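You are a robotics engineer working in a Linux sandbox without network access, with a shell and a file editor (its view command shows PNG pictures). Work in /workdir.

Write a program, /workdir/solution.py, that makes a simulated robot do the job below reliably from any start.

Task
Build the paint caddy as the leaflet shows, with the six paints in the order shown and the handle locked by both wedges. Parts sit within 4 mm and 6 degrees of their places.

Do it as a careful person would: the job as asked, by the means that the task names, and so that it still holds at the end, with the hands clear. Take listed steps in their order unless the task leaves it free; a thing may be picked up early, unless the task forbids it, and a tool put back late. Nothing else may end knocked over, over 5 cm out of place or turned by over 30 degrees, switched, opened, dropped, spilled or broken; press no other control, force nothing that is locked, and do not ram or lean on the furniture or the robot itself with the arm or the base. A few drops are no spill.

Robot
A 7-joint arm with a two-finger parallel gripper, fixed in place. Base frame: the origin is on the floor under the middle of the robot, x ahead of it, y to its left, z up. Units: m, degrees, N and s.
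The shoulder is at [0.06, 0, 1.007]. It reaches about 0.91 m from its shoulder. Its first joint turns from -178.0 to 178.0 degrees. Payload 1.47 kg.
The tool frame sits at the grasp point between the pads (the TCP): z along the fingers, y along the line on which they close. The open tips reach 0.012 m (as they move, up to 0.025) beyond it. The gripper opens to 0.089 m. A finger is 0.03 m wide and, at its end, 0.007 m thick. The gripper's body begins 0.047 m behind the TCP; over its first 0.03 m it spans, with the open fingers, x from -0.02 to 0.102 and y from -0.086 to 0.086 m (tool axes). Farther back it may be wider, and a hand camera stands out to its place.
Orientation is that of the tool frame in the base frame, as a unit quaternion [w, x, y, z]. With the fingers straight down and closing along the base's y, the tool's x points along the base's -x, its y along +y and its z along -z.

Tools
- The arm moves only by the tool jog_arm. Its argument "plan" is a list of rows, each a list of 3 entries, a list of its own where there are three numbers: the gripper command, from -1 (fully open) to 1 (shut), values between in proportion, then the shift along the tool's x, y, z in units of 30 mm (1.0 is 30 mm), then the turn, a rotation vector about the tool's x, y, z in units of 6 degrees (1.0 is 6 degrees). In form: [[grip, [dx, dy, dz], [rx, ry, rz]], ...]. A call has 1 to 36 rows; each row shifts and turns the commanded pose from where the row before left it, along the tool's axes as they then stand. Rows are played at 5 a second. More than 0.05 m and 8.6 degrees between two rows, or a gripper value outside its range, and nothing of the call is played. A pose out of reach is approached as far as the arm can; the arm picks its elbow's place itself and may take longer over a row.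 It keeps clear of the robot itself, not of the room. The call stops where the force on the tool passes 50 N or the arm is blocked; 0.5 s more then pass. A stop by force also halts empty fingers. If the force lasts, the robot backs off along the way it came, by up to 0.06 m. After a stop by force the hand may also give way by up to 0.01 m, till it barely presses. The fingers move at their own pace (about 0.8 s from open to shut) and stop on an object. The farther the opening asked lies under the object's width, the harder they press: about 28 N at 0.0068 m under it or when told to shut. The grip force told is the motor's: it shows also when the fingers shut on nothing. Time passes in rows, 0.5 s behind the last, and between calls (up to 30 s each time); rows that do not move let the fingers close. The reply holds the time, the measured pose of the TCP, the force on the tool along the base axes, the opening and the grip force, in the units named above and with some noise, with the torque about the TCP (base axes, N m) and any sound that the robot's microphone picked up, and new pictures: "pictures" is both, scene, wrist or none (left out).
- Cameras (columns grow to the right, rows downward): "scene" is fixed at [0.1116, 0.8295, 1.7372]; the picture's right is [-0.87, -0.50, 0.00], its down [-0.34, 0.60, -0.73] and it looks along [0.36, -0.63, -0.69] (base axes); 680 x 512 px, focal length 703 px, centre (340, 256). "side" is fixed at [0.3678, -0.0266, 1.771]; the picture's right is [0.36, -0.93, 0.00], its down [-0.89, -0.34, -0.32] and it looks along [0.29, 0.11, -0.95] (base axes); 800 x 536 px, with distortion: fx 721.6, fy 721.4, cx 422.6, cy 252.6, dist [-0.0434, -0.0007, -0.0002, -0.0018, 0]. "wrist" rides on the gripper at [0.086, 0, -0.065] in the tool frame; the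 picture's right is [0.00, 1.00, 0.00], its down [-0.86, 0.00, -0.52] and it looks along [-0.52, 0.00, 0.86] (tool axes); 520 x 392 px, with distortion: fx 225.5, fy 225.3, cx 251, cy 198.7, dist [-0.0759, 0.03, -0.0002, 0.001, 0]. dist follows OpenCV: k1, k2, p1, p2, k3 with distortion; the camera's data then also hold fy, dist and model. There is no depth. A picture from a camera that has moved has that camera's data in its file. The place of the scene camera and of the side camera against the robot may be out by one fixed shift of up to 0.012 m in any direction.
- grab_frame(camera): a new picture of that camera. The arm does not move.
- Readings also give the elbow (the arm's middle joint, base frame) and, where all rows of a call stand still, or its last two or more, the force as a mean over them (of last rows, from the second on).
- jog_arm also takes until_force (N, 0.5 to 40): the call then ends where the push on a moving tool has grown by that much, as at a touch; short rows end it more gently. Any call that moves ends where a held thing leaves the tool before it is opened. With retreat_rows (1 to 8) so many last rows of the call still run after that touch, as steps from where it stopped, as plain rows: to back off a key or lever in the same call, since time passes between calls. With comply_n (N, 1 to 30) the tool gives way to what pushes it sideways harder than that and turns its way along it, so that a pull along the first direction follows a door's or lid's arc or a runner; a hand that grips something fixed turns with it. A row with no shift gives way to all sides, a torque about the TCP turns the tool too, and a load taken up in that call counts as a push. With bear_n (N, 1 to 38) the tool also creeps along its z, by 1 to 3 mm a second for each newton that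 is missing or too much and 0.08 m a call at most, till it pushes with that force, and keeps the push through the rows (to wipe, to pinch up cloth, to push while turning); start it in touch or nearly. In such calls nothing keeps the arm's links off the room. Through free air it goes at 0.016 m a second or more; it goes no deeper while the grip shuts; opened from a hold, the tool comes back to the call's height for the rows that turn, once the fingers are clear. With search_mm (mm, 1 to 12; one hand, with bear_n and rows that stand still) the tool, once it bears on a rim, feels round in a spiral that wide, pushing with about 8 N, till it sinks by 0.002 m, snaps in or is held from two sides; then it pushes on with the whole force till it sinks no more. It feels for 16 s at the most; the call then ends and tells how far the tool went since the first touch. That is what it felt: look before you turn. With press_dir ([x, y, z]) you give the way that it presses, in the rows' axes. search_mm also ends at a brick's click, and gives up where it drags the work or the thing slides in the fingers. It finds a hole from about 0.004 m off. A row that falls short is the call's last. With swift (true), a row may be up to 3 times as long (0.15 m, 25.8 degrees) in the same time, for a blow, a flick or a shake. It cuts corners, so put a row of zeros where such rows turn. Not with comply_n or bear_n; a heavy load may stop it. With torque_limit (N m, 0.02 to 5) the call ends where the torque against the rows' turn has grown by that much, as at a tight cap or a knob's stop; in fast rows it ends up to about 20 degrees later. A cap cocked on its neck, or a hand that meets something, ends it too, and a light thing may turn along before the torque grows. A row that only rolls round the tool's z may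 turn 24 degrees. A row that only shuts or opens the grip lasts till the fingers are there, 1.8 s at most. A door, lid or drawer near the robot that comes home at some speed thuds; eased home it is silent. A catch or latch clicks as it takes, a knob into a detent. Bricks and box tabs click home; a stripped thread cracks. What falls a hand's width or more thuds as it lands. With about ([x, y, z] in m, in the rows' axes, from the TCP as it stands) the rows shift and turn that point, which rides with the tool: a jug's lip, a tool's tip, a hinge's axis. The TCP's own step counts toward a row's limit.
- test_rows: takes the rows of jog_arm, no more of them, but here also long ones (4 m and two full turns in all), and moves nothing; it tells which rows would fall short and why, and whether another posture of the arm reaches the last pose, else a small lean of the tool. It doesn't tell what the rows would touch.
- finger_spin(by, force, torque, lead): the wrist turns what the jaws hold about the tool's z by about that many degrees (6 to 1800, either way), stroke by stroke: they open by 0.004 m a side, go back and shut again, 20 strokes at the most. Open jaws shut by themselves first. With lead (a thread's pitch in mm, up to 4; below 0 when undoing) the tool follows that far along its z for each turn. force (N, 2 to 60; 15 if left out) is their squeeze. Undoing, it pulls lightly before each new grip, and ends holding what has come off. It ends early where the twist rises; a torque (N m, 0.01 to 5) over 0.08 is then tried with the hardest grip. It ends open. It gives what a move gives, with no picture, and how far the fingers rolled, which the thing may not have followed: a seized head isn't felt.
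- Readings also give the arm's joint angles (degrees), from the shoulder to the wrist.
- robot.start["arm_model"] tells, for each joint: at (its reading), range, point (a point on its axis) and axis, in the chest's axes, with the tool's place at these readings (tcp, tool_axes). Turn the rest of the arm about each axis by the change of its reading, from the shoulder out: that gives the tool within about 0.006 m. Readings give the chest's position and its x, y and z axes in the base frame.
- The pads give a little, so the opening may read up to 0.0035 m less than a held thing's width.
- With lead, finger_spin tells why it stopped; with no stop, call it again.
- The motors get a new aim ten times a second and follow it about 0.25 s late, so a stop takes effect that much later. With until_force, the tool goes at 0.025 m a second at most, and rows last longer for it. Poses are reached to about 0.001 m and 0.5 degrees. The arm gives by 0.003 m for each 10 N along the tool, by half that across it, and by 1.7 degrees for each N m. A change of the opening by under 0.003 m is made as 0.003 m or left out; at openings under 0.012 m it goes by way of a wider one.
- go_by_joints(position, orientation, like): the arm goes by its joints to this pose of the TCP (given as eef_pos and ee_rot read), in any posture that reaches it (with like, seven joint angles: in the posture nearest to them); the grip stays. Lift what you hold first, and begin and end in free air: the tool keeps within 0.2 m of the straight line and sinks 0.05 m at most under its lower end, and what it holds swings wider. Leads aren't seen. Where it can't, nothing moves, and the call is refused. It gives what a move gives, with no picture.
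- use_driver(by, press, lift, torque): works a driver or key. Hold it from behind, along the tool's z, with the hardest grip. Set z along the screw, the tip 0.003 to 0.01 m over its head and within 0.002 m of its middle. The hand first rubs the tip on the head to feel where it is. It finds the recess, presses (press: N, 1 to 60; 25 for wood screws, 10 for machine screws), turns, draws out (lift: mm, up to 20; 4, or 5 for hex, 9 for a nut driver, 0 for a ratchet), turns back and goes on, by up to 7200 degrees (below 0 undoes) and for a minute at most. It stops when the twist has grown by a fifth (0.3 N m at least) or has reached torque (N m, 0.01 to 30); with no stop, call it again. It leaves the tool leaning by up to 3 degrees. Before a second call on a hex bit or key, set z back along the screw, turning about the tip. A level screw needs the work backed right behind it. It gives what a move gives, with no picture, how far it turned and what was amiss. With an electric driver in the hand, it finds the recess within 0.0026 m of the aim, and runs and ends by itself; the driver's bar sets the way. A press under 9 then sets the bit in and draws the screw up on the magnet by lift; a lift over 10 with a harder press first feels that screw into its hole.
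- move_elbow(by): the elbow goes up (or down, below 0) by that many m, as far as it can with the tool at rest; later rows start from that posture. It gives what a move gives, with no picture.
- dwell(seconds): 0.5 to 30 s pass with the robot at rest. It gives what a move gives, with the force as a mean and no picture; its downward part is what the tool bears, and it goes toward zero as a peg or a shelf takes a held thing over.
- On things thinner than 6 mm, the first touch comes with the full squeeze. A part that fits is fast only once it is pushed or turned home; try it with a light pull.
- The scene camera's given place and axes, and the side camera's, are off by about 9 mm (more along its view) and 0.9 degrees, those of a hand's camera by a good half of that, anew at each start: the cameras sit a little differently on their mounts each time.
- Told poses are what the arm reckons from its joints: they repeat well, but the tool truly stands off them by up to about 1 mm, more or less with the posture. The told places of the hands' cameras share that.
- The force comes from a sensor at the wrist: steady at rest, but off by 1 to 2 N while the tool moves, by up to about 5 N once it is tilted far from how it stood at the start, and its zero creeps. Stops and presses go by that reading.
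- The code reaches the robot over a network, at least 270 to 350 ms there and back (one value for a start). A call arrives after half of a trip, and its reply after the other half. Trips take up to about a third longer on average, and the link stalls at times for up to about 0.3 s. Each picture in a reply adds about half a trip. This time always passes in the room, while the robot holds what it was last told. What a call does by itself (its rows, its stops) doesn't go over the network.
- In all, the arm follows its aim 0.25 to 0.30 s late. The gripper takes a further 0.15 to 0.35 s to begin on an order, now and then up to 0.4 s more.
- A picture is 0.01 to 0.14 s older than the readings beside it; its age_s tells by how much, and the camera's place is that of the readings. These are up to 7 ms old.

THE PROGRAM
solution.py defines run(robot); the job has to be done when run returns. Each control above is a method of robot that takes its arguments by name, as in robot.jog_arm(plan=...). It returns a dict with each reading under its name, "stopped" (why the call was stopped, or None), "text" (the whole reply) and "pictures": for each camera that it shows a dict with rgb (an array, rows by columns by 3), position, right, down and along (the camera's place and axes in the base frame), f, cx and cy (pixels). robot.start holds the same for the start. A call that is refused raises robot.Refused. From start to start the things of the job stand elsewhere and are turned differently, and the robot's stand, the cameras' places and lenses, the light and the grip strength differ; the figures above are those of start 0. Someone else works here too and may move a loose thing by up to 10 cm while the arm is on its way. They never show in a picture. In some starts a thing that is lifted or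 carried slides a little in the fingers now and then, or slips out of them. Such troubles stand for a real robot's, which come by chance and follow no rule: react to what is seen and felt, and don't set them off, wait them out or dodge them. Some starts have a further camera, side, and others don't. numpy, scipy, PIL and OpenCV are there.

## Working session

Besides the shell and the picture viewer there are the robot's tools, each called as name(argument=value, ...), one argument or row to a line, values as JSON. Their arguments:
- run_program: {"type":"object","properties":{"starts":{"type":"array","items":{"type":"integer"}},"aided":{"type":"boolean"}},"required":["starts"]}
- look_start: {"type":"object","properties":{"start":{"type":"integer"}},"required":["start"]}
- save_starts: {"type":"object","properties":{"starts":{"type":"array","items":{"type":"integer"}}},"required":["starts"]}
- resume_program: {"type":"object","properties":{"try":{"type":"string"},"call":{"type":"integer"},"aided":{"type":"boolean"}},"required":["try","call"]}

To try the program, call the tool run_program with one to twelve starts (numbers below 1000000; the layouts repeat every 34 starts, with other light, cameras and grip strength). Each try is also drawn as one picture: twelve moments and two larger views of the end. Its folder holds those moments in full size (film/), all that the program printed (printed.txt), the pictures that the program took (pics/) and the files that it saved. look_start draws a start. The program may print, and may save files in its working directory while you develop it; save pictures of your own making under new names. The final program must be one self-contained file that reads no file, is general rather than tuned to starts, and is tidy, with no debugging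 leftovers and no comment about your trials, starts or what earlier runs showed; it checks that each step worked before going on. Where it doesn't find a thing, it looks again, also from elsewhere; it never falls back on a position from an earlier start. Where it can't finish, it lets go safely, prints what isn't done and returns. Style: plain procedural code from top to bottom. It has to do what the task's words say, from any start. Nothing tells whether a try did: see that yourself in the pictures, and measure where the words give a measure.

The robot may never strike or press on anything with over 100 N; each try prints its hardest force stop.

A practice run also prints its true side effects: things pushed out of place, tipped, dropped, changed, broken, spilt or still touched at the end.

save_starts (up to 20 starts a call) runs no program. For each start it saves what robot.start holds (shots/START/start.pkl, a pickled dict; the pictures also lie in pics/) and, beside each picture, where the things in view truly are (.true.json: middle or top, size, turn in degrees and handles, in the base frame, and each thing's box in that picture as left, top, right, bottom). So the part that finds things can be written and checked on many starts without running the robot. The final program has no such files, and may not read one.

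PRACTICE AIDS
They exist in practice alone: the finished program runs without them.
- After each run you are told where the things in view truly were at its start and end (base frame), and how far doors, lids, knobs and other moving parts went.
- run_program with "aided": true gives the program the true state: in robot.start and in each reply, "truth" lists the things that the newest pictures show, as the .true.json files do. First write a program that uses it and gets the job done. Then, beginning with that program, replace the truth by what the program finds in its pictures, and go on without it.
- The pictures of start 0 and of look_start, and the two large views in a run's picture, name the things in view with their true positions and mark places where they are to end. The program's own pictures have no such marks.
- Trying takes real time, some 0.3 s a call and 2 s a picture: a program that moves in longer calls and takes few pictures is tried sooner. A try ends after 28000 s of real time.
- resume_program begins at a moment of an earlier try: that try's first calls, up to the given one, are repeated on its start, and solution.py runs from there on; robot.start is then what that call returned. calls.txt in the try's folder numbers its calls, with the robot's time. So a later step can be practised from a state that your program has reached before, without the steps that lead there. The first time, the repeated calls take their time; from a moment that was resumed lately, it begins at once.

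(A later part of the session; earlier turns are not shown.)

```bash
cd /workdir && cat src/c_move.py src/c_route.py
```

```text
# ---------------------------------------------------------------- moving

FLANGE, WRIST_OFFSET, STRETCH = 246.7, 76.0, 643.0
STILL = [0.0, 0.0, 0.0], [0.0, 0.0, 0.0]


def note(reply):
    """Keeps the readings of a reply, and notices when a held thing is gone."""
    w, x, y, z = reply['ee_rot']
    arm.tool = np.eye(4)
    arm.tool[:3, :3] = Rotation.from_quat([x, y, z, w]).as_matrix()
    arm.tool[:3, 3] = 1000 * np.array(reply['eef_pos'])
    arm.gap = 1000 * reply['finger_gap']
    if arm.held and (arm.gap < arm.width - 3.5 or 'left the tool' in (reply['stopped'] or '')):
        arm.aim, arm.held.lost = arm.tool, True
        leave(arm.held)
        raise Trouble('it slipped out of the fingers')
    return reply


def held_at(thing):
    return arm.tool @ thing.hold


def leave(thing):
    """From now on the thing no longer rides with the tool."""
    thing.pose, thing.hold, thing.views, arm.held = held_at(thing), None, [], None


def bearing(tool):
    """The azimuth of the tool from the shoulder."""
    return np.degrees(np.arctan2(*(tool[:3, 3] - arm.shoulder)[1::-1]))


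def attitude(tool):
    """How the hand leans, as a rotation vector's x and y, and the azimuth of its camera."""
    axis = np.cross([0, 0, -1], tool[:3, 2])
    lean = axis / max(norm(axis), 1e-9) * slant(-tool[:3, 2])
    plumb = pose(0, 0, 0, *-lean) @ tool
    side = np.degrees(np.arctan2(plumb[1, 0], plumb[0, 0]))
    return np.r_[lean[:2], (side - bearing(tool) + 180) % 360 - 180 + bearing(tool)]


def reaches(tool):
    """Whether the wrist joint stays near enough to the shoulder."""
    back = arm.shoulder - apply(tool, [0, 0, -FLANGE])
    axial = back @ tool[:3, 2]
    return np.hypot(axial, norm(back - axial * tool[:3, 2]) - WRIST_OFFSET) <= STRETCH


def within_reach(tool, pivot=None, axis=None):
    """The tool pose, tipped about the pivot toward the shoulder as little as its reach needs."""
    pivot = tool[:3, 3] if pivot is None else pivot
    if axis is None:
        axis = np.cross(pivot - arm.shoulder, [0, 0, 1])
    for angle in np.arange(0, 40, 0.2):
        tipped = about(pivot, *(axis / norm(axis) * angle)) @ tool
        if reaches(tipped):
            return tipped
    raise Trouble('a place is out of reach')


def stations(start, goal, step):
    """Poses on the straight way to the goal, at most `step` mm and step / 2 degrees apart."""
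    way = between(start, goal)
    count = max(1, norm(way[:3]) / step, norm(way[3:]) / min(step / 2, 8))
    count = int(np.ceil(count))
    return [start @ pose(*(way * k / count)) for k in range(1, count + 1)]


def move(*goals, step=35.0, **options):
    """Moves the tool through the poses, `step` mm a row. Tells whether nothing stopped it."""
    path = [arm.aim]
    for goal in goals:
        path += stations(path[-1], goal, step)
    for first in range(0, len(path) - 1, 36):
        piece = path[first:first + 37]
        rows = [between(a, b) for a, b in zip(piece, piece[1:])]
        plan = [[arm.grip, (row[:3] / 30).tolist(), (row[3:] / 6).tolist()] for row in rows]
        reply = note(arm.robot.jog_arm(plan=plan, **options))
        arm.aim = piece[-1]
        if reply['stopped']:
            passed = [p for a, b in zip(piece, piece[1:]) for p in stations(a, b, step / 8)]
            arm.aim = min(passed, key=lambda p: apart(p, arm.tool))
            if 'commanded pose now lies' not in reply['stopped']:
                arm.aim = arm.tool
            return False
    return True


def travel(*goals, step=35.0):
    """A move through free air."""
    if not move(*goals, step=step):
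        raise Trouble('the arm was stopped on its way')


def swing_to(goal):
    """Goes to a pose high over the work by the joints, into the posture with the elbow up."""
    azimuth, side = bearing(goal), attitude(goal)[2]
    x, y, z, w = Rotation.from_matrix(goal[:3, :3]).as_quat()
    try:
        reply = note(arm.robot.go_by_joints(position=(goal[:3, 3] / 1000).tolist(),
                                            orientation=[w, x, y, z],
                                            like=[azimuth, 10, 0, 100, 0, 75, azimuth - side]))
    except arm.robot.Refused:
        travel(goal)
        return
    arm.aim = arm.tool if reply['stopped'] else goal
    if reply['stopped']:
        raise Trouble('the arm was stopped on its way')


def set_gap(gap):
    """Opens or shuts the fingers; at 0 they squeeze what is between them."""
    arm.grip = float(np.clip(1 - gap / 44.4, -1, 1))
    note(arm.robot.jog_arm(plan=[[arm.grip, *STILL]]))


def look():
    """Lets the arm settle and takes a picture with the wrist camera."""
    picture = note(arm.robot.jog_arm(plan=[[arm.grip, *STILL]], pictures='wrist'))['pictures']['wrist']
    told = np.eye(4)
    told[:3, :3] = np.array([picture['right'], picture['down'], picture['along']]).T
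    told[:3, 3] = 1000 * np.array(picture['position'])
    # The camera's axes are told more finely than the tool's, so the tool's are taken from them.
    arm.mounts.append(between(arm.tool, told))
    mount = pose(*np.mean(arm.mounts, axis=0))
    arm.tool[:3, :3] = Rotation.from_matrix(told[:3, :3] @ mount[:3, :3].T).as_matrix()
    arm.aim = arm.aim @ pose(*between(arm.aim, arm.tool) / 2)
    if arm.lens is None:
        arm.lens = mount
    return SimpleNamespace(
        image=cv2.GaussianBlur(np.asarray(picture['rgb'], np.float32), (0, 0), 0.6),
        tool=arm.tool.copy(), gap=arm.gap, dist=picture.get('dist', np.zeros(5)),
        focal=np.array([picture['f'], picture.get('fy', picture['f'])]),
        centre=np.array([picture['cx'], picture['cy']]) - 0.5)


# ---------------------------------------------------------------- keeping clear

CELL, REACH_OF_MAP = 1.5, 400    # the height map's cell, and half its width in cells


def cells_of(points):
    return tuple(np.clip(np.round(points[:, :2] / CELL).astype(int) + REACH_OF_MAP,
                         0, 2 * REACH_OF_MAP).T)


def relief(skip=None, margin=1):
    """A map of the heights over the board, with every thing widened by `margin` cells."""
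    heights = np.full((2 * REACH_OF_MAP + 1,) * 2, -9, np.float32)
    skins = [apply(inv(board.pose) @ thing.pose, thing.shape.skin) for thing in THINGS
             if thing is not skip and thing.pose is not None and thing.hold is None and not thing.lost]
    for skin in skins + [LEAFLET]:
        np.maximum.at(heights, cells_of(skin), skin[:, 2])
    return cv2.dilate(heights, np.ones((2 * margin + 1,) * 2, np.uint8))


def headroom(heights, place, skin):
    """How far a body at that pose could sink before it meets the height map."""
    points = apply(inv(board.pose) @ place, skin)
    return (points[:, 2] - heights[cells_of(points)]).min()


@cache
def hand_skin(gap, rim=0.0):
    boxes = hand_boxes(gap, rim)
    return np.vstack([skin_of(boxes[:4], 4), skin_of(boxes[4:], 8)])


def can_pose(tool):
    """Whether the arm can put the hand like this, with its wrist joints short of their ends."""
    lean = slant(-tool[:3, 2])
    return (lean < 82 and reaches(tool) and reaches(pose(z=20) @ tool)
            and abs(attitude(tool)[2] - bearing(tool)) < 165 - lean / 2)


def lowest_flight(heights, xs, ys, underside):
    """For a body whose origin is over the grid of xs and ys: the least height that clears the map."""
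    step = xs[1] - xs[0]
    shifts = np.round(underside[:, :2] / step).astype(int)
    margin = np.abs(shifts).max()
    low = np.full((2 * margin + 1,) * 2, np.inf)
    np.minimum.at(low, tuple((shifts + margin).T), underside[:, 2])
    wide = [line[0] + step * np.arange(-margin, len(line) + margin) for line in (xs, ys)]
    grid = np.stack(np.meshgrid(*wide, indexing='ij'), axis=-1)
    ground = heights[cells_of(grid.reshape(-1, 2))].reshape(grid.shape[:2])
    flight = np.full((len(xs), len(ys)), -np.inf)
    for i, j in np.argwhere(low < 190):
        np.maximum(flight, ground[i:i + len(xs), j:j + len(ys)] - low[i, j], out=flight)
    return flight


def cheapest_path(flight, toll, first, last):
    """Through a stack of grids, one for each attitude of the hand. Gives the nodes' indices."""
    number = np.arange(flight.size).reshape(flight.shape)
    whole, head, tail = slice(None), slice(None, -1), slice(1, None)
    links = [((whole, head, whole), (whole, tail, whole), 3), ((whole, whole, head), (whole, whole, tail), 3),
             ((whole, head, head), (whole, tail, tail), 4.2), ((whole, head, tail), (whole, tail, head), 4.2),
             ((head, whole, whole), (tail, whole, whole), 9)]
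    costs = [length * (toll[a] + toll[b]) + 4 * abs(flight[a] - flight[b]) for a, b, length in links]
    ends = [np.concatenate([number[link[k]].ravel() for link in links]) for k in (0, 1)]
    graph = coo_matrix((np.concatenate([cost.ravel() for cost in costs]), ends), (flight.size,) * 2)
    onward = dijkstra(graph, directed=False, indices=number[last], return_predecessors=True)[1]
    path = [number[first]]
    while path[-1] != number[last]:
        path.append(onward[path[-1]])
    return np.unravel_index(path, flight.shape)


def low_way(thing, goal, clearance):
    """Poses that take the held thing to over the goal by a way that keeps it low and over the board,
    so that a fall does the least harm."""
    hold = thing.hold @ pose(*thing.shape.middle)
    tools = arm.aim, goal @ inv(thing.hold)
    begin, end = (apply(inv(board.pose), (tool @ hold)[:3, 3]) for tool in tools)
    ends = [attitude(tool) for tool in tools]
    turns = []
    for rx, ry, side in np.linspace(*ends, 2 + int(norm(ends[1] - ends[0]) / 12)):
        turn = inv(board.pose) @ pose(rx=rx, ry=ry) @ hand(side=side) @ hold
        turns.append(pose(*-turn[:3, 3]) @ turn)
    xs, ys = (end[k] + 3 * np.arange((min(begin[k], end[k]) - end[k]) // 3 - 45,
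                                     (max(begin[k], end[k]) - end[k]) // 3 + more)
              for k, more in ((0, 20), (1, 45)))
    heights = relief(margin=2)
    heights[heights < -5] = 25
    flight = np.array([lowest_flight(heights, xs, ys, np.vstack([
        apply(turn, thing.shape.skin - thing.shape.middle) - [0, 0, clearance],
        apply(turn @ inv(hold), hand_skin(round(arm.gap), 3)) - [0, 0, 5]])) for turn in turns])
    nodes = [(k, np.abs(xs - point[0]).argmin(), np.abs(ys - point[1]).argmin())
             for k, point in ((0, begin), (len(turns) - 1, end))]
    # Where it begins and ends, the thing may well be closer to something than the map's margin.
    for (k, i, j), point in zip(nodes, (begin, end)):
        near = flight[k, i - 2:i + 3, j - 2:j + 3]
        near[:] = np.minimum(near, max(near.min(), point[2]))
    berth = np.array([cv2.dilate(layer, np.ones((7, 7), np.uint8)) for layer in flight])
    toll = 1 + (flight + berth / 2 - 1.5 * flight.min(axis=(1, 2), keepdims=True)) / 20
    # The rims of the board and the strip behind the caddy are bad places for a fall.
    toll += (np.abs(xs + 20) - 85).clip(0)[:, None] / 6 + (np.abs(ys) - 345).clip(0) / 12
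    k, i, j = cheapest_path(flight, toll, *nodes)
    z = maximum_filter1d(flight[k, i, j], 5)
    z[-3:] = np.maximum(z[-3:], end[2])
    places = [pose(begin[0], begin[1], z[0]) @ turns[0]] + [
        pose(xs[i[n]], ys[j[n]], z[n]) @ turns[k[n]] for n in [*range(2, len(z) - 1, 2), -1]]
    return [board.pose @ place @ pose(*-thing.shape.middle) for place in places]
```

```bash
cd /workdir && cat src/d_find.py
```

```text
# ---------------------------------------------------------------- finding a thing that lies anyhow

def clues(view, colour):
    """Numbers for each pixel: nine whose quadratic form tells how well a direction in space fits
    the edge there, the edge's strength, whether the pixel has that colour, and a one."""
    image = cv2.GaussianBlur(view.image, (0, 0), 1.0)
    down, right = np.gradient(image, axis=(0, 1))
    v, u = np.indices(image.shape[:2])
    x, y = ((np.dstack([u, v]) - view.centre) / view.focal).transpose(2, 0, 1)[..., None]
    normal = np.stack([right, down, -right * x - down * y], axis=-1) @ camera(view)[:3, :3].T
    tensor = (normal.swapaxes(2, 3) @ normal).reshape(*u.shape, 9)
    strength = tensor[..., ::4].sum(axis=2, keepdims=True)
    edge = np.dstack([strength * np.eye(3).ravel() - 4 * tensor, strength]) / (strength + 60)
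    return np.dstack([edge, tinted(view.image, colour), np.ones(u.shape)]).astype(np.float32)


def evidence(thing, views, ticks):
    """The views' clues, averaged for each cell of a grid in the free space over the board."""
    grid = np.stack(np.meshgrid(*ticks, indexing='ij'), axis=-1)
    points = grid.reshape(-1, 3)
    clear = points[:, 2] - relief()[cells_of(points)]
    free = np.flatnonzero((clear > 1.5) & (clear < 125))
    coarse = grid[::3, ::3, ::3]
    parent = tuple(np.array(np.unravel_index(free, grid.shape[:3])) // 3)
    places = apply(board.pose, points[free])
    total = np.zeros((len(points), 12), np.float32)
    for view in views:
        seen = in_sight(view, apply(board.pose, coarse.reshape(-1, 3) + [0, 0, 7]))
        seen = seen.reshape(coarse.shape[:3])[parent]
        u, v = np.round(pixels(view, apply(inv(camera(view)), places[seen]))).astype(int).T
        height, width = view.image.shape[:2]
        total[free[seen]] += clues(view, thing.colour)[v.clip(0, height - 1), u.clip(0, width - 1)]
    total /= np.maximum(total[:, 11:], 3)
    return points, total


def likely_poses(thing, views, x, y, count=12):
    """The poses near a place on the board that suit the evidence best, found by random search."""
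    random = np.random.default_rng(len(thing.views))
    ticks = [np.arange(x - 180, x + 180, 3), np.arange(y - 180, y + 180, 3), np.arange(-6, 200, 3)]
    sizes = [len(line) for line in ticks]
    points, field = evidence(thing, views, ticks)
    edges = edges_from(thing.shape, np.array([0, 200, 200]))
    edges = edges[random.permutation(len(edges))] - np.r_[thing.shape.middle, 0, 0, 0]
    face = random.permutation(thing.shape.face)[:12] - thing.shape.middle

    def field_at(turns, shifts, own):
        cells = np.round((own @ turns.swapaxes(1, 2) + shifts[:, None] - points[0]) / 3).astype(int)
        return field[np.ravel_multi_index(cells.transpose(2, 0, 1), sizes, mode='clip')]

    def score(turns, shifts, few):
        along = edges[:few, 3:] @ turns.swapaxes(1, 2)
        square = (along[..., :, None] * along[..., None, :]).reshape(len(turns), -1, 9)
        agreement = (field_at(turns, shifts, edges[:few, :3])[..., :9] * square).sum(axis=2)
        tint = field_at(turns, shifts, face)[..., 10].mean(axis=1)
        return (agreement.clip(0) ** 2).mean(axis=1) * (tint + (1 if thing.colour == 'wood' else 0.1))

    def frames(directions):
        side = np.cross(directions, random.normal(size=directions.shape))
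        side /= norm(side, axis=1, keepdims=True)
        return np.stack([directions, side, np.cross(directions, side)], axis=-1)

    # Each guess lays one of the shape's edges along an edge on which the views agree.
    strong = np.flatnonzero(field[:, 9] > 0.3)
    if not len(strong):
        return []
    values, vectors = np.linalg.eigh(field[strong, :9].reshape(-1, 3, 3).astype(float))
    weight = values[:, 2].clip(1e-3) ** 5 * (field[strong, 10] + 0.1)
    guesses = []
    for _ in range(8):
        cell = random.choice(len(strong), 10000, p=weight / weight.sum())
        edge = random.choice(edges, 10000)
        along = vectors[cell, :, 2] * random.choice([-1, 1], (10000, 1))
        turns = frames(along) @ frames(edge[:, 3:]).swapaxes(1, 2)
        shifts = points[strong[cell]] - (turns @ edge[:, :3, None])[..., 0]
        best = np.argsort(-score(turns, shifts, 40))[:60]
        guesses.append((turns[best], shifts[best]))
    turns, shifts = (np.concatenate(items) for items in zip(*guesses))
    scores, extent = score(turns, shifts, 100), np.ptp(thing.shape.skin, axis=0)
    for size in np.geomspace(12, 1, 150):
        spin = random.normal(size=shifts.shape) * size * 2 / (extent.sum() - extent)
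        step = random.normal(size=shifts.shape) * size * extent / extent.max()
        moved = (turns @ Rotation.from_rotvec(spin * random.random(shifts.shape) ** 2).as_matrix(),
                 shifts + (turns @ step[..., None])[..., 0] * random.random((len(turns), 1)) ** 2
                 + random.normal(size=shifts.shape) * 0.7)
        new = score(*moved, 100)
        better = new > scores
        turns[better], shifts[better], scores[better] = moved[0][better], moved[1][better], new[better]
    found = []
    for k in np.argsort(-scores):
        place = pose(*shifts[k])
        place[:3, :3] = turns[k]
        place = board.pose @ place @ pose(*-thing.shape.middle)
        if all(apart(other @ twin, place) > 14 for other in found for twin in thing.shape.twins):
            found.append(place)
        if len(found) == count:
            break
    return found


def spot(thing, views, x, y):
    """Looks in the views for a lost thing near a place on the board. Tells whether it is found."""
    last, heights, found = thing.pose, relief(), []
    guesses = likely_poses(thing, views, x, y)
    thing.lost = False
    for thing.pose in guesses:
        fit([thing], views, FALLEN, (4, 3, 3, 2, 1.5, 1.5))
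        if is_seen(thing, views, 0.45) and headroom(heights, thing.pose, thing.shape.skin) < 6:
            shown = sum(len(visible_edges(view, thing)) for view in views)
            found.append((support(thing, views) * shown ** 0.3, thing.pose))
    thing.pose = max(found, key=lambda pair: pair[0])[1] if found else last
    thing.lost, thing.views = not found, views
    return bool(found)


def settle(thing):
    """Tells which way up a thing that was spotted lies, and whether it stands level."""
    twins = thing.shape.twins
    if thing.shape is PANEL and thing.colour == 'pink':
        probe, place, shown = thing.pose, thing.pose, -1
        thing.shape = HEART
        for thing.pose in (probe, probe @ twins[-1]):
            if support(thing, thing.views) > shown:
                place, shown = thing.pose, support(thing, thing.views)
        thing.shape, thing.pose, twins = PANEL, place, twins[:1]
    thing.pose = max((thing.pose @ twin for twin in twins), key=lambda place: place[2, 2] + place[2, 0] / 9)
    height = between(board.pose, thing.pose)[2]
    ground = height - headroom(relief(thing, 0), thing.pose, thing.shape.skin)
    rests = [0, thing.seat[2, 3], ground] if thing.rack is None else [0, thing.rack[2, 3], thing.seat[2, 3], ground]
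    rests = sorted((rest for rest in rests if abs(rest - height) < 2.5), key=lambda rest: abs(rest - height))
    thing.height = rests[0] if rests and slant(thing.pose[:3, 2]) < 3 else None
    if thing.height is not None:
        measure(thing, thing.views)


# ---------------------------------------------------------------- looking about

def overhead(tool):
    """The tool pose, at a height at which the whole hand clears everything."""
    lowest = apply(tool, hand_skin(round(arm.gap)))[:, 2].min()
    return within_reach(pose(z=board.pose[2, 3] + 228 - lowest) @ tool)


def rise():
    """Goes straight up until the hand clears everything, and rights it if it leans far."""
    if overhead(arm.aim)[2, 3] > arm.aim[2, 3] + 15:
        travel(within_reach(arm.aim @ pose(z=-35)), step=8)
        travel(overhead(arm.aim))
    if slant(-arm.aim[:3, 2]) > 40:
        travel(overhead(hand(*arm.aim[:3, 3], attitude(arm.aim)[2])))


def go_over(tool):
    """Goes to a pose high over the given one."""
    rise()
    if slant(-tool[:3, 2]) > 40:
        swing_to(overhead(hand(*tool[:3, 3], attitude(tool)[2])))
        travel(overhead(tool))
    else:
        swing_to(overhead(tool))


def look_from(x, y, side, lean, height=250):
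    """A view from over this place on the board, with the hand leaning toward the camera's side."""
    swing_to(within_reach(board.pose @ hand(x, y, height, side) @ pose(ry=lean)))
    return look()


def look_round(x, y):
    """Views of a place on the board from all sides and from above."""
    views = [look_from(min(x - 30, 60), y, 0, 28)]
    for side in (-135, -65, 0, 65, 135):
        out = 65 * np.exp(1j * np.radians(side))
        views.append(look_from(min(x + out.real, 90), y + out.imag, side, 5))
    return views


def is_seen(thing, views, least=0.55):
    return support(thing, views) > least and has_its_colour(thing, views)


def find(thing, views):
    """Looks in the views for a thing close to where it was. Tells whether it is found."""
    last = thing.pose
    if thing.height is None:
        fit([thing], thing.views + 2 * views, FALLEN)
        return is_seen(thing, views, 0.4)
    measure(thing, views)
    near, score = thing.pose, support(thing, views)
    turns = (0,) if thing.shape is PAINT else (-2, 0, 2)
    thing.pose = candidates(thing.shape, views, last, 8, turns, 0.7, lowest=5)[0][1]
    measure(thing, views)
    if support(thing, views) < score + 0.15:
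        thing.pose = near
    return is_seen(thing, views)


def follow_board(views):
    """If the board has been moved, finds it again and moves all that is on it along."""
    before = board.pose
    if support(board, views) < 0.3:
        board.pose = candidates(BOARD, views, before, 130, range(-40, 41, 2), 3, lowest=5)[0][1]
        fit([board], views, (20, 20, 0.1, 1e-3, 1e-3, 3), (10, 7, 5, 3))
    fit([board], views, (5, 5, 0.1, 1e-3, 1e-3, 1))
    if support(board, views) < 0.3:
        board.pose = before
    for thing in THINGS[1:]:
        if thing.pose is not None:
            thing.pose = board.pose @ inv(before) @ thing.pose


def search(thing):
    """Looks for a lost thing: first round where it was last, then all over the board."""
    rise()
    set_gap(88)
    x, y = between(board.pose, thing.pose @ pose(*thing.shape.middle))[:2]
    for x, y in [(x, y), (x + 25, y - 25), (-20, -280), (-20, 0), (-20, 280)]:
        views = look_round(x, y)
        follow_board(views)
        refit(views)
        if spot(thing, views, x, y):
            settle(thing)
            return
    raise Trouble('it is not to be seen')


def refit(views):
    """Measures the caddy afresh, as it can slide in its jig. The deck, once on, shows that best."""
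    before = base.pose
    if deck.done:
        measure(deck, views)
        base.pose = deck.pose
        measure(base, views, (0.5, 0.5, 0.3, 1e-3, 1e-3, 0.15))
    else:
        measure(base, views)
    for thing in STEPS:
        if thing.done and thing is not deck:
            thing.pose = base.pose @ inv(before) @ thing.pose
    if handle.done:
        measure(handle, views, (0.5, 2, 0.4, 1e-3, 1e-3, 0.2))


def find_kit():
    """Finds the work board with its racks from high over the table. Gives the views."""
    travel(within_reach(pose(z=200 + arm.shoulder[2] - arm.aim[2, 3]) @ arm.aim))
    low = SimpleNamespace(edges=KIT.edges[KIT.edges[:, 2] < 65])
    for middle in (50, -250, 350):
        views = []
        for y in (middle - 110, middle + 110):
            swing_to(within_reach(hand(*arm.shoulder + [390, y, 200]) @ pose(ry=30)))
            views.append(look())
        score, guess = max((candidates(low, views, pose(620, middle, z), (260, 320),
                                       range(-20, 21, 2), 4)[0] for z in range(690, 811, 10)),
                           key=lambda candidate: candidate[0])
        if score > 0.4:
            board.pose = guess
            return views
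    raise Trouble('the work board is not to be seen')


def survey():
    """Finds all parts, and with them how the camera truly sits on the hand."""
    views = find_kit()
    lens_spread = (6, 6, 6, 0.6, 0.6, 0.6)
    board.shape = KIT
    for place in ((-40, 0, 0, 35, 300), (30, 0, 0, 0), (-20, 60, 90, 0), (-20, 170, 90, 35),
                  (-20, 220, 90, -20), (-20, -60, -90, 0), (-20, -170, -90, 35),
                  (-20, -220, -90, -20)):
        views.append(look_from(*place))
        fit([board], views, (20, 20, 20, 0.001, 0.001, 3), (10, 7, 5, 3), lens_spread)
    board.shape = BOARD
    for thing in RACKED:
        thing.pose = board.pose @ thing.rack
    fit([board] + RACKED, views, (3, 3, 1, 0.02, 0.02, 1), lens_spread=lens_spread)
    if not is_seen(base, views):
        raise Trouble('the base is not to be seen in its jig')
    bottles = []
    for _, guess in candidates(PAINT, views, board.pose, (260, 480), cell=1.5, count=8):
        bottle = part('bottle', PAINT, None)
        bottle.pose = guess
        fit([bottle], views)
        if support(bottle, views) > 0.55:
            bottles.append((bottle.pose, colour_of(bottle, views)[0]))
    gaps = np.array([[hue_gap(hue, paint.colour) for _, hue in bottles] for paint in paints])
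    for row, column in zip(*linear_sum_assignment(gaps)):
        if gaps[row, column] < 25:
            paints[row].pose = bottles[column][0]
    for thing in STEPS:
        if thing.pose is None:
            thing.pose, thing.lost = board.pose.copy(), True
        elif not is_seen(thing, views, 0.45):
            thing.lost = True
    for thing in STEPS:
        if thing.lost:
            search(thing)
```

```bash
cd /workdir && cat src/e_take.py
```

```text
# ---------------------------------------------------------------- grasps

def grasp(tool, width, opening, cost=0.0, slack=pose()):
    """tool: the hand's pose on the part. slack: how the part gives way as the fingers shut."""
    return SimpleNamespace(tool=tool, width=width, opening=opening, cost=cost, slack=slack)


def fits(heights, tool, way):
    """Whether the hand can stand there, open and shut, without touching the height map."""
    return can_pose(tool) and all(headroom(heights, tool, hand_skin(round(gap))) > 0.4
                                  for gap in (way.opening, way.width))


def way_in():
    """The base's frame, turned so that the handle comes in along y from the side nearer the robot."""
    return base.pose @ pose(rz=0 if board.pose[1, 3] > arm.shoulder[1] else 180)


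def in_window(along, pitch=0.0, yaw=0.0):
    """The handle's pose with its axis through the first window and its middle so far beyond it."""
    return way_in() @ pose(0, -90.5, 157, rx=pitch, rz=-yaw) @ pose(0, along, -6)


def usual_grasp(thing, place):
    """The grasp with which a part that stands at this place is put in. It lets the hand and its
    camera pass the posts, and leans as far as the arm's reach needs."""
    if thing.shape is PANEL:
        return grasp(hand(0, 0 if thing.seat[0, 3] else -23, 44, 90), 6, 26)
    if thing.shape is PAINT:
        return grasp(hand(z=104, side=-90 * np.sign(thing.seat[1, 3])), 25.5, 46)
    for lean in range(25):
        if thing.shape is DECK:      # in two holes, across the corner
            tool = about((0, 27, 3), ry=-lean) @ hand(0, 27, 15 + max(lean - 3, 0) * 0.6, 41)
            way, farthest = grasp(tool, 49, 66), pose(z=20) @ place
        elif thing.shape is HANDLE:  # behind the middle, so that it goes in until it balances
            tool = pose(0, -25 - lean / 3, 6, rx=-lean) @ hand(z=12 + lean / 4, side=-90)
            way, farthest = grasp(tool, 18, 36), pose(z=20) @ in_window(-135)
        else:                        # by the faces of the head
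            tool = pose(z=39.5 + lean / 4, ry=-lean) @ hand(z=25)
            way, farthest = grasp(tool, 6, 24), base.pose @ thing.seat @ pose(z=55)
        if reaches(farthest @ tool):
            break
    return way


def equal_poses(thing, place):
    """The poses in which the part is as good as in this one. The hearts have to stay upright."""
    return [place @ twin for twin in thing.shape.twins if thing.colour != 'pink' or twin[2, 2] > 0]


def ready_pose(thing, place, heights):
    """Of the poses equal to this one, the best for the usual grasp; None if the hand cannot."""
    wanted = way_in() if thing is handle else base.pose
    for same in sorted(equal_poses(thing, place), key=lambda same: norm(between(wanted, same)[3:])):
        way = usual_grasp(thing, same)
        if same[2, 2] > 0 and fits(heights, same @ way.tool, way):
            return same
    return None


def grasps_at(frame, width, depths, leans, opening=None):
    """Grasps across the frame's y from its z side, with the pads reaching `depth` past its origin."""
    ways = []
    for depth, lean, side in product(depths, leans, (0, 180)):
        angle = np.radians(lean)
        tips = frame @ pose(-11 * np.sin(2 * angle), 0, 15.5 * abs(np.sin(angle)) - depth, ry=lean)
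        ways.append(grasp(tips @ hand(z=fingertip(width), side=side), width, opening or width + 16,
                          abs(frame[1, 3]) / 3 + abs(lean) / 5 + 100 / depth))
    return ways


def other_grasps(form):
    """The grasps by which a part can be picked up when it lies anyhow."""
    ways, sideways = [], pose(ry=90) @ pose(rz=90)
    if form is PANEL:
        for y in (0, 25, 50, 68):
            ways += grasps_at(pose(3, y, 25.1) @ sideways, 50, (3.5, 5, 9), (-20, 0, 20), 64)
            for way, tip in product(grasps_at(pose(0, y, 50.2, rz=90), 6, (10, 16, 22), range(-45, 46, 15)),
                                    range(-24, 25, 4)):
                ways.append(grasp(way.tool, 6, 22 + 1.6 * abs(tip), way.cost + 4 * abs(tip),
                                  about((0, 0, 3), ry=tip)))
    elif form is DECK:
        for turn in (-41, 41):
            ways += grasps_at(pose(0, 27, 6, rz=turn), 49, (4.5, 10), (0,), 66)
        ways += grasps_at(pose(23.5, 27, 6), 36, (5, 10), (-12, -6, 0, 6, 12), 48)
        ways += grasps_at(pose(55, 0, 3) @ pose(ry=90) @ pose(rz=90), 6, (12,), (-30, 0, 30))
        ways += grasps_at(pose(0, 85.5, 3, rx=-90), 6, (12,), (-30, 0, 30))
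    elif form is PAINT:
        ways += grasps_at(pose(z=100), 25.5, (10, 19), (0, 20, 40))
        for z in (35, 55):
            ways += grasps_at(pose(z=z, ry=90), 34, (7, 13), (-60, -45, -30, 0, 30, 45), 48)
    elif form is HANDLE:
        for y in (0, 25, 50, 75):
            ways += grasps_at(pose(0, y, 12, rz=90), 18, (7, 10.5, 15), (-25, 0, 25))
            ways += grasps_at(pose(9, y, 6) @ sideways, 12, (10, 15), (-25, 0, 25))
    else:
        for turn in range(0, 151, 15):
            ways += grasps_at(pose(z=42, ry=turn) @ pose(z=11), 6, (13, 17), (0,))
        ways += grasps_at(pose(0, 3, 42, rx=-90) @ pose(rz=90), 22, (3.5, 4.8, 9), range(-60, 61, 15))
    return [grasp(twin @ way.tool, way.width, way.opening, way.cost, twin @ way.slack @ inv(twin))
            for way in ways for twin in form.twins]


# ---------------------------------------------------------------- taking, carrying, putting down

# Sideways steps, in mm, for the tries at an opening.
TRIES = 0.7 * np.array([(0, 0), (0, 0), (1, 0), (-1, 0), (0, 1), (0, -1), (1, 1), (-1, -1),
                        (1, -1), (-1, 1), (2, 0), (-2, 0), (0, 2), (0, -2)])


def take(thing, way):
    """Brings the hand round a thing, checking by eye twice, and shuts it."""
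    def tool(back=0):
        return within_reach(thing.pose @ way.slack @ way.tool @ pose(z=-back))

    go_over(tool(70))
    set_gap(way.opening)
    travel(tool(70))
    thing.lost = not find(thing, [look()])
    if thing.lost:
        raise Trouble('it is not where it was')
    travel(tool(40))
    thing.lost = not (move(tool(), step=3, until_force=4) and find(thing, [look()]))
    if thing.lost:
        raise Trouble('the hand does not get round it')
    travel(tool())
    off = between(arm.aim, arm.tool) * [1, 0, 1, 0, 1, 0]
    set_gap(0)
    if abs(arm.gap - way.width) > 3:
        set_gap(way.opening)
        thing.lost = True
        raise Trouble('the fingers have missed it')
    thing.hold = inv(arm.aim @ pose(*off)) @ thing.pose @ way.slack
    arm.held, arm.width, arm.first_hold = thing, arm.gap, thing.hold


def let_go(thing, room):
    """Opens the fingers by `room`."""
    leave(thing)
    set_gap(arm.width + room)


def carry(thing, *places, pivot=None, step=10.0, force=7):
    """Moves the held thing through these poses, tipped where the reach needs that, until it meets
    that force. Tells whether it got through."""
    goals = [within_reach(place @ inv(thing.hold), place[:3, 3] if pivot is None else pivot)
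             for place in places]
    return move(*goals, step=step, until_force=force)


def lift(thing, height):
    """Draws the held thing straight up."""
    carry(thing, pose(z=height) @ held_at(thing), step=4, force=15)


def carry_low(thing, goal):
    """Takes the held thing to over the goal."""
    places = low_way(thing, goal, 26 if thing.shape is PAINT else 19)
    if not carry(thing, *places):
        lift(thing, 12)
        check_hold(thing, look())
        raise Trouble('it met something on its way')


def check_hold(thing, view):
    """Measures how the thing sits in the fingers. Gives how far it has slid and turned in them."""
    down = -view.tool[2, :3] * [1, 0, 1]
    fit([thing], [view], HELD)
    best, score = thing.hold, support(thing, [view]) + 0.1
    turns = (0,) if thing.shape is WEDGE else (0, 3, -3, 8, -8, 15, -15, 24, -24)
    for turn, slide in product(turns, (0, 3, 6, 9, 12, 15)):
        doubt = abs(turn) / 200 + (0.2 if turn and thing.shape is PAINT else 0)
        if score + doubt < 0.95:
            thing.hold = pose(*slide * down) @ about(PADS[:3, 3], ry=turn) @ arm.first_hold
            fit([thing], [view], TURNED if turn else SLID)
            rating = support(thing, [view]) - doubt
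            if rating > max(score, 0.5):
                best, score = thing.hold, rating
    thing.hold = best
    if is_long(thing) and norm((best - arm.first_hold)[:3, 3]) > 3:
        find_ends(thing, [view])
    change = between(PADS, thing.hold @ inv(arm.first_hold) @ PADS)
    return norm(change[:3]), norm(change[3:])


def lower_into(thing, seat, mouth, inside):
    """Lowers the thing into the opening whose rim it meets `mouth` mm over its seat, until it is
    only `inside` mm over it. seat gives that pose from a view. Gives the seat and where the rim is."""
    for dx, dy in TRIES if thing.shape is PANEL else -TRIES[:, ::-1] * np.sign(thing.seat[1, 3] + 1):
        view = look()
        if check_hold(thing, view)[1] > 5:
            raise Trouble('it has turned in the fingers')
        place = seat(view)
        line = place @ pose(dx, dy)
        rim = apply(line, [0, 0, mouth])
        over = line @ pose(z=max(between(line, held_at(thing))[2], mouth + 4))
        if carry(thing, over, line @ pose(z=mouth + 3), pivot=rim, step=2, force=3):
            carry(thing, line @ pose(z=inside), pivot=rim, step=1, force=3)
        height = between(line, held_at(thing))[2]
        if height < inside + 3:
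            return place, rim
        lift(thing, max(mouth + 8 - height, 6))
        if height > mouth + 9:
            break
    raise Trouble('it does not go in')


def press_home(thing, place, pivot, force):
    """Lowers the thing until it bears."""
    for _ in range(3):
        if carry(thing, place @ pose(z=4), pivot=pivot, step=3, force=force + 4):
            carry(thing, place @ pose(z=-8), pivot=pivot, step=1, force=force)
        if between(place, held_at(thing))[2] < 9:
            return
    raise Trouble('it does not go home')


def bare_places(thing, *turns):
    """Poses near the thing in which it would rest, turned like this, on a bare part of the board."""
    heights, skin, places = relief(thing, 6), thing.shape.skin[::7], []
    here = between(board.pose, thing.pose if thing.hold is None else held_at(thing))
    for turn, x, y in product(turns, range(-120, 100, 15), range(-336, 337, 14)):
        place = pose(x, y, -apply(turn, thing.shape.skin[::2])[:, 2].min()) @ turn
        if (np.abs(apply(place, skin)[:, :2]) < (135, 365)).all():
            if headroom(heights, board.pose @ place, skin) > -0.5:
                places.append((np.hypot(x - here[0], y - here[1]) + x / 2, board.pose @ place))
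    return [place for _, place in sorted(places, key=lambda pair: pair[0])]


def resting_places(thing):
    """Lists of poses to put a thing down in: first those from which it can be put in as usual,
    then those from which it can be taken in a better way."""
    heights = relief(thing, 3)
    if thing.shape is PANEL or thing.shape is PAINT:
        places = (place for place in bare_places(thing, pose())
                  if ready_pose(thing, place, heights) is not None)
        yield list(islice(places, 0, 16, 2))
    else:
        yield [board.pose @ thing.rack]
    if thing.shape is PANEL:    # flat on the end walls, where the fingers get round its top edge
        yield [base.pose @ pose(-26, 0, 63, ry=-90)]
        yield [deck.pose @ pose(z=9, rz=turn) @ pose(ry=-90) for turn in (0, 180)]    # more room
    if thing.shape is PANEL or thing is handle:    # so slanted that it falls flat
        yield bare_places(thing, *(pose(ry=angle) for angle in (-50, -35, 35, 50)))[:60:3]
    else:
        yield bare_places(thing, *(pose(rz=turn) @ pose(rx=90) for turn in (0, 90, 180, 270)))[:24:3]


def plan_putting(thing, ways):
    """The best of these grasps, each with the tool's pose at the start, and a place to go with it."""
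    for places in resting_places(thing):
        options = []
        for (way, start), place in product(ways, places):
            for same in equal_poses(thing, place):
                end = same @ way.tool
                if end[2, 2] < -0.1:
                    turned = slant(start[:3, :3].T @ end[:3, 2]) + slant([0, 0, start[:3, 0] @ end[:3, 0]])
                    cost = (slant(-start[:3, 2]) ** 2 + slant(-end[:3, 2]) ** 2) / 100 + turned / 15
                    options.append((cost + way.cost + norm(end[:3, 3] - start[:3, 3]) / 15, way, same))
        options.sort(key=lambda option: option[0])
        for heights in (relief(thing, 4), relief(thing, 1)):
            for _, way, place in options[:6000]:
                if fits(heights, place @ way.tool, way):
                    return way, place
    raise Trouble('there is no way to stand it up')


def put_at(thing, place):
    """Puts the held thing down there. Unless it then stands level, it has to be looked for."""
    def stand(view):
        follow_board([view])
        return min(equal_poses(thing, board.pose @ thing.rack), key=lambda same: apart(same, place))

    level_there = slant(place[:3, 2]) < 3 or slant(place[:3, 2]) > 177
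    carry_low(thing, pose(z=12) @ place)
    if thing.shape is WEDGE and level_there:
        place = lower_into(thing, stand, 24, 11)[0]
    carry(thing, pose(z=-12) @ place, step=1.2, force=3)
    let_go(thing, 14)
    thing.pose = max(equal_poses(thing, place), key=lambda same: same[2, 2])
    thing.height, thing.lost = between(board.pose, thing.pose)[2], not level_there
    travel(within_reach(arm.aim @ pose(z=-35)), step=4)


def put_down(thing):
    """Finds a place for the held thing and puts it there."""
    way = grasp(inv(thing.hold), arm.width, arm.width + 14)
    put_at(thing, plan_putting(thing, [(way, arm.aim)])[1])


def stand_up(thing):
    """Takes a thing by any grasp that the hand has room for, and puts it down in a better pose."""
    tight, roomy, with_it, ways = relief(thing, 1), relief(thing, 4), relief(), []
    for way in other_grasps(thing.shape):
        tool = thing.pose @ way.slack @ way.tool
        if tool[2, 2] < -0.1 and fits(tight, tool, way) and fits(with_it, tool @ pose(z=-45), way):
            way.cost += 0 if fits(roomy, tool, way) else 25
            ways.append((way, tool))
    thing.lost = True    # without a plan, it has to be looked at again
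    way, place = plan_putting(thing, sorted(ways, key=lambda pair: pair[0].cost)[:150])
    thing.lost = False
    take(thing, way)
    move(within_reach(pose(z=5) @ arm.aim @ pose(z=-10)), step=2, until_force=10)
    put_at(thing, place)
```

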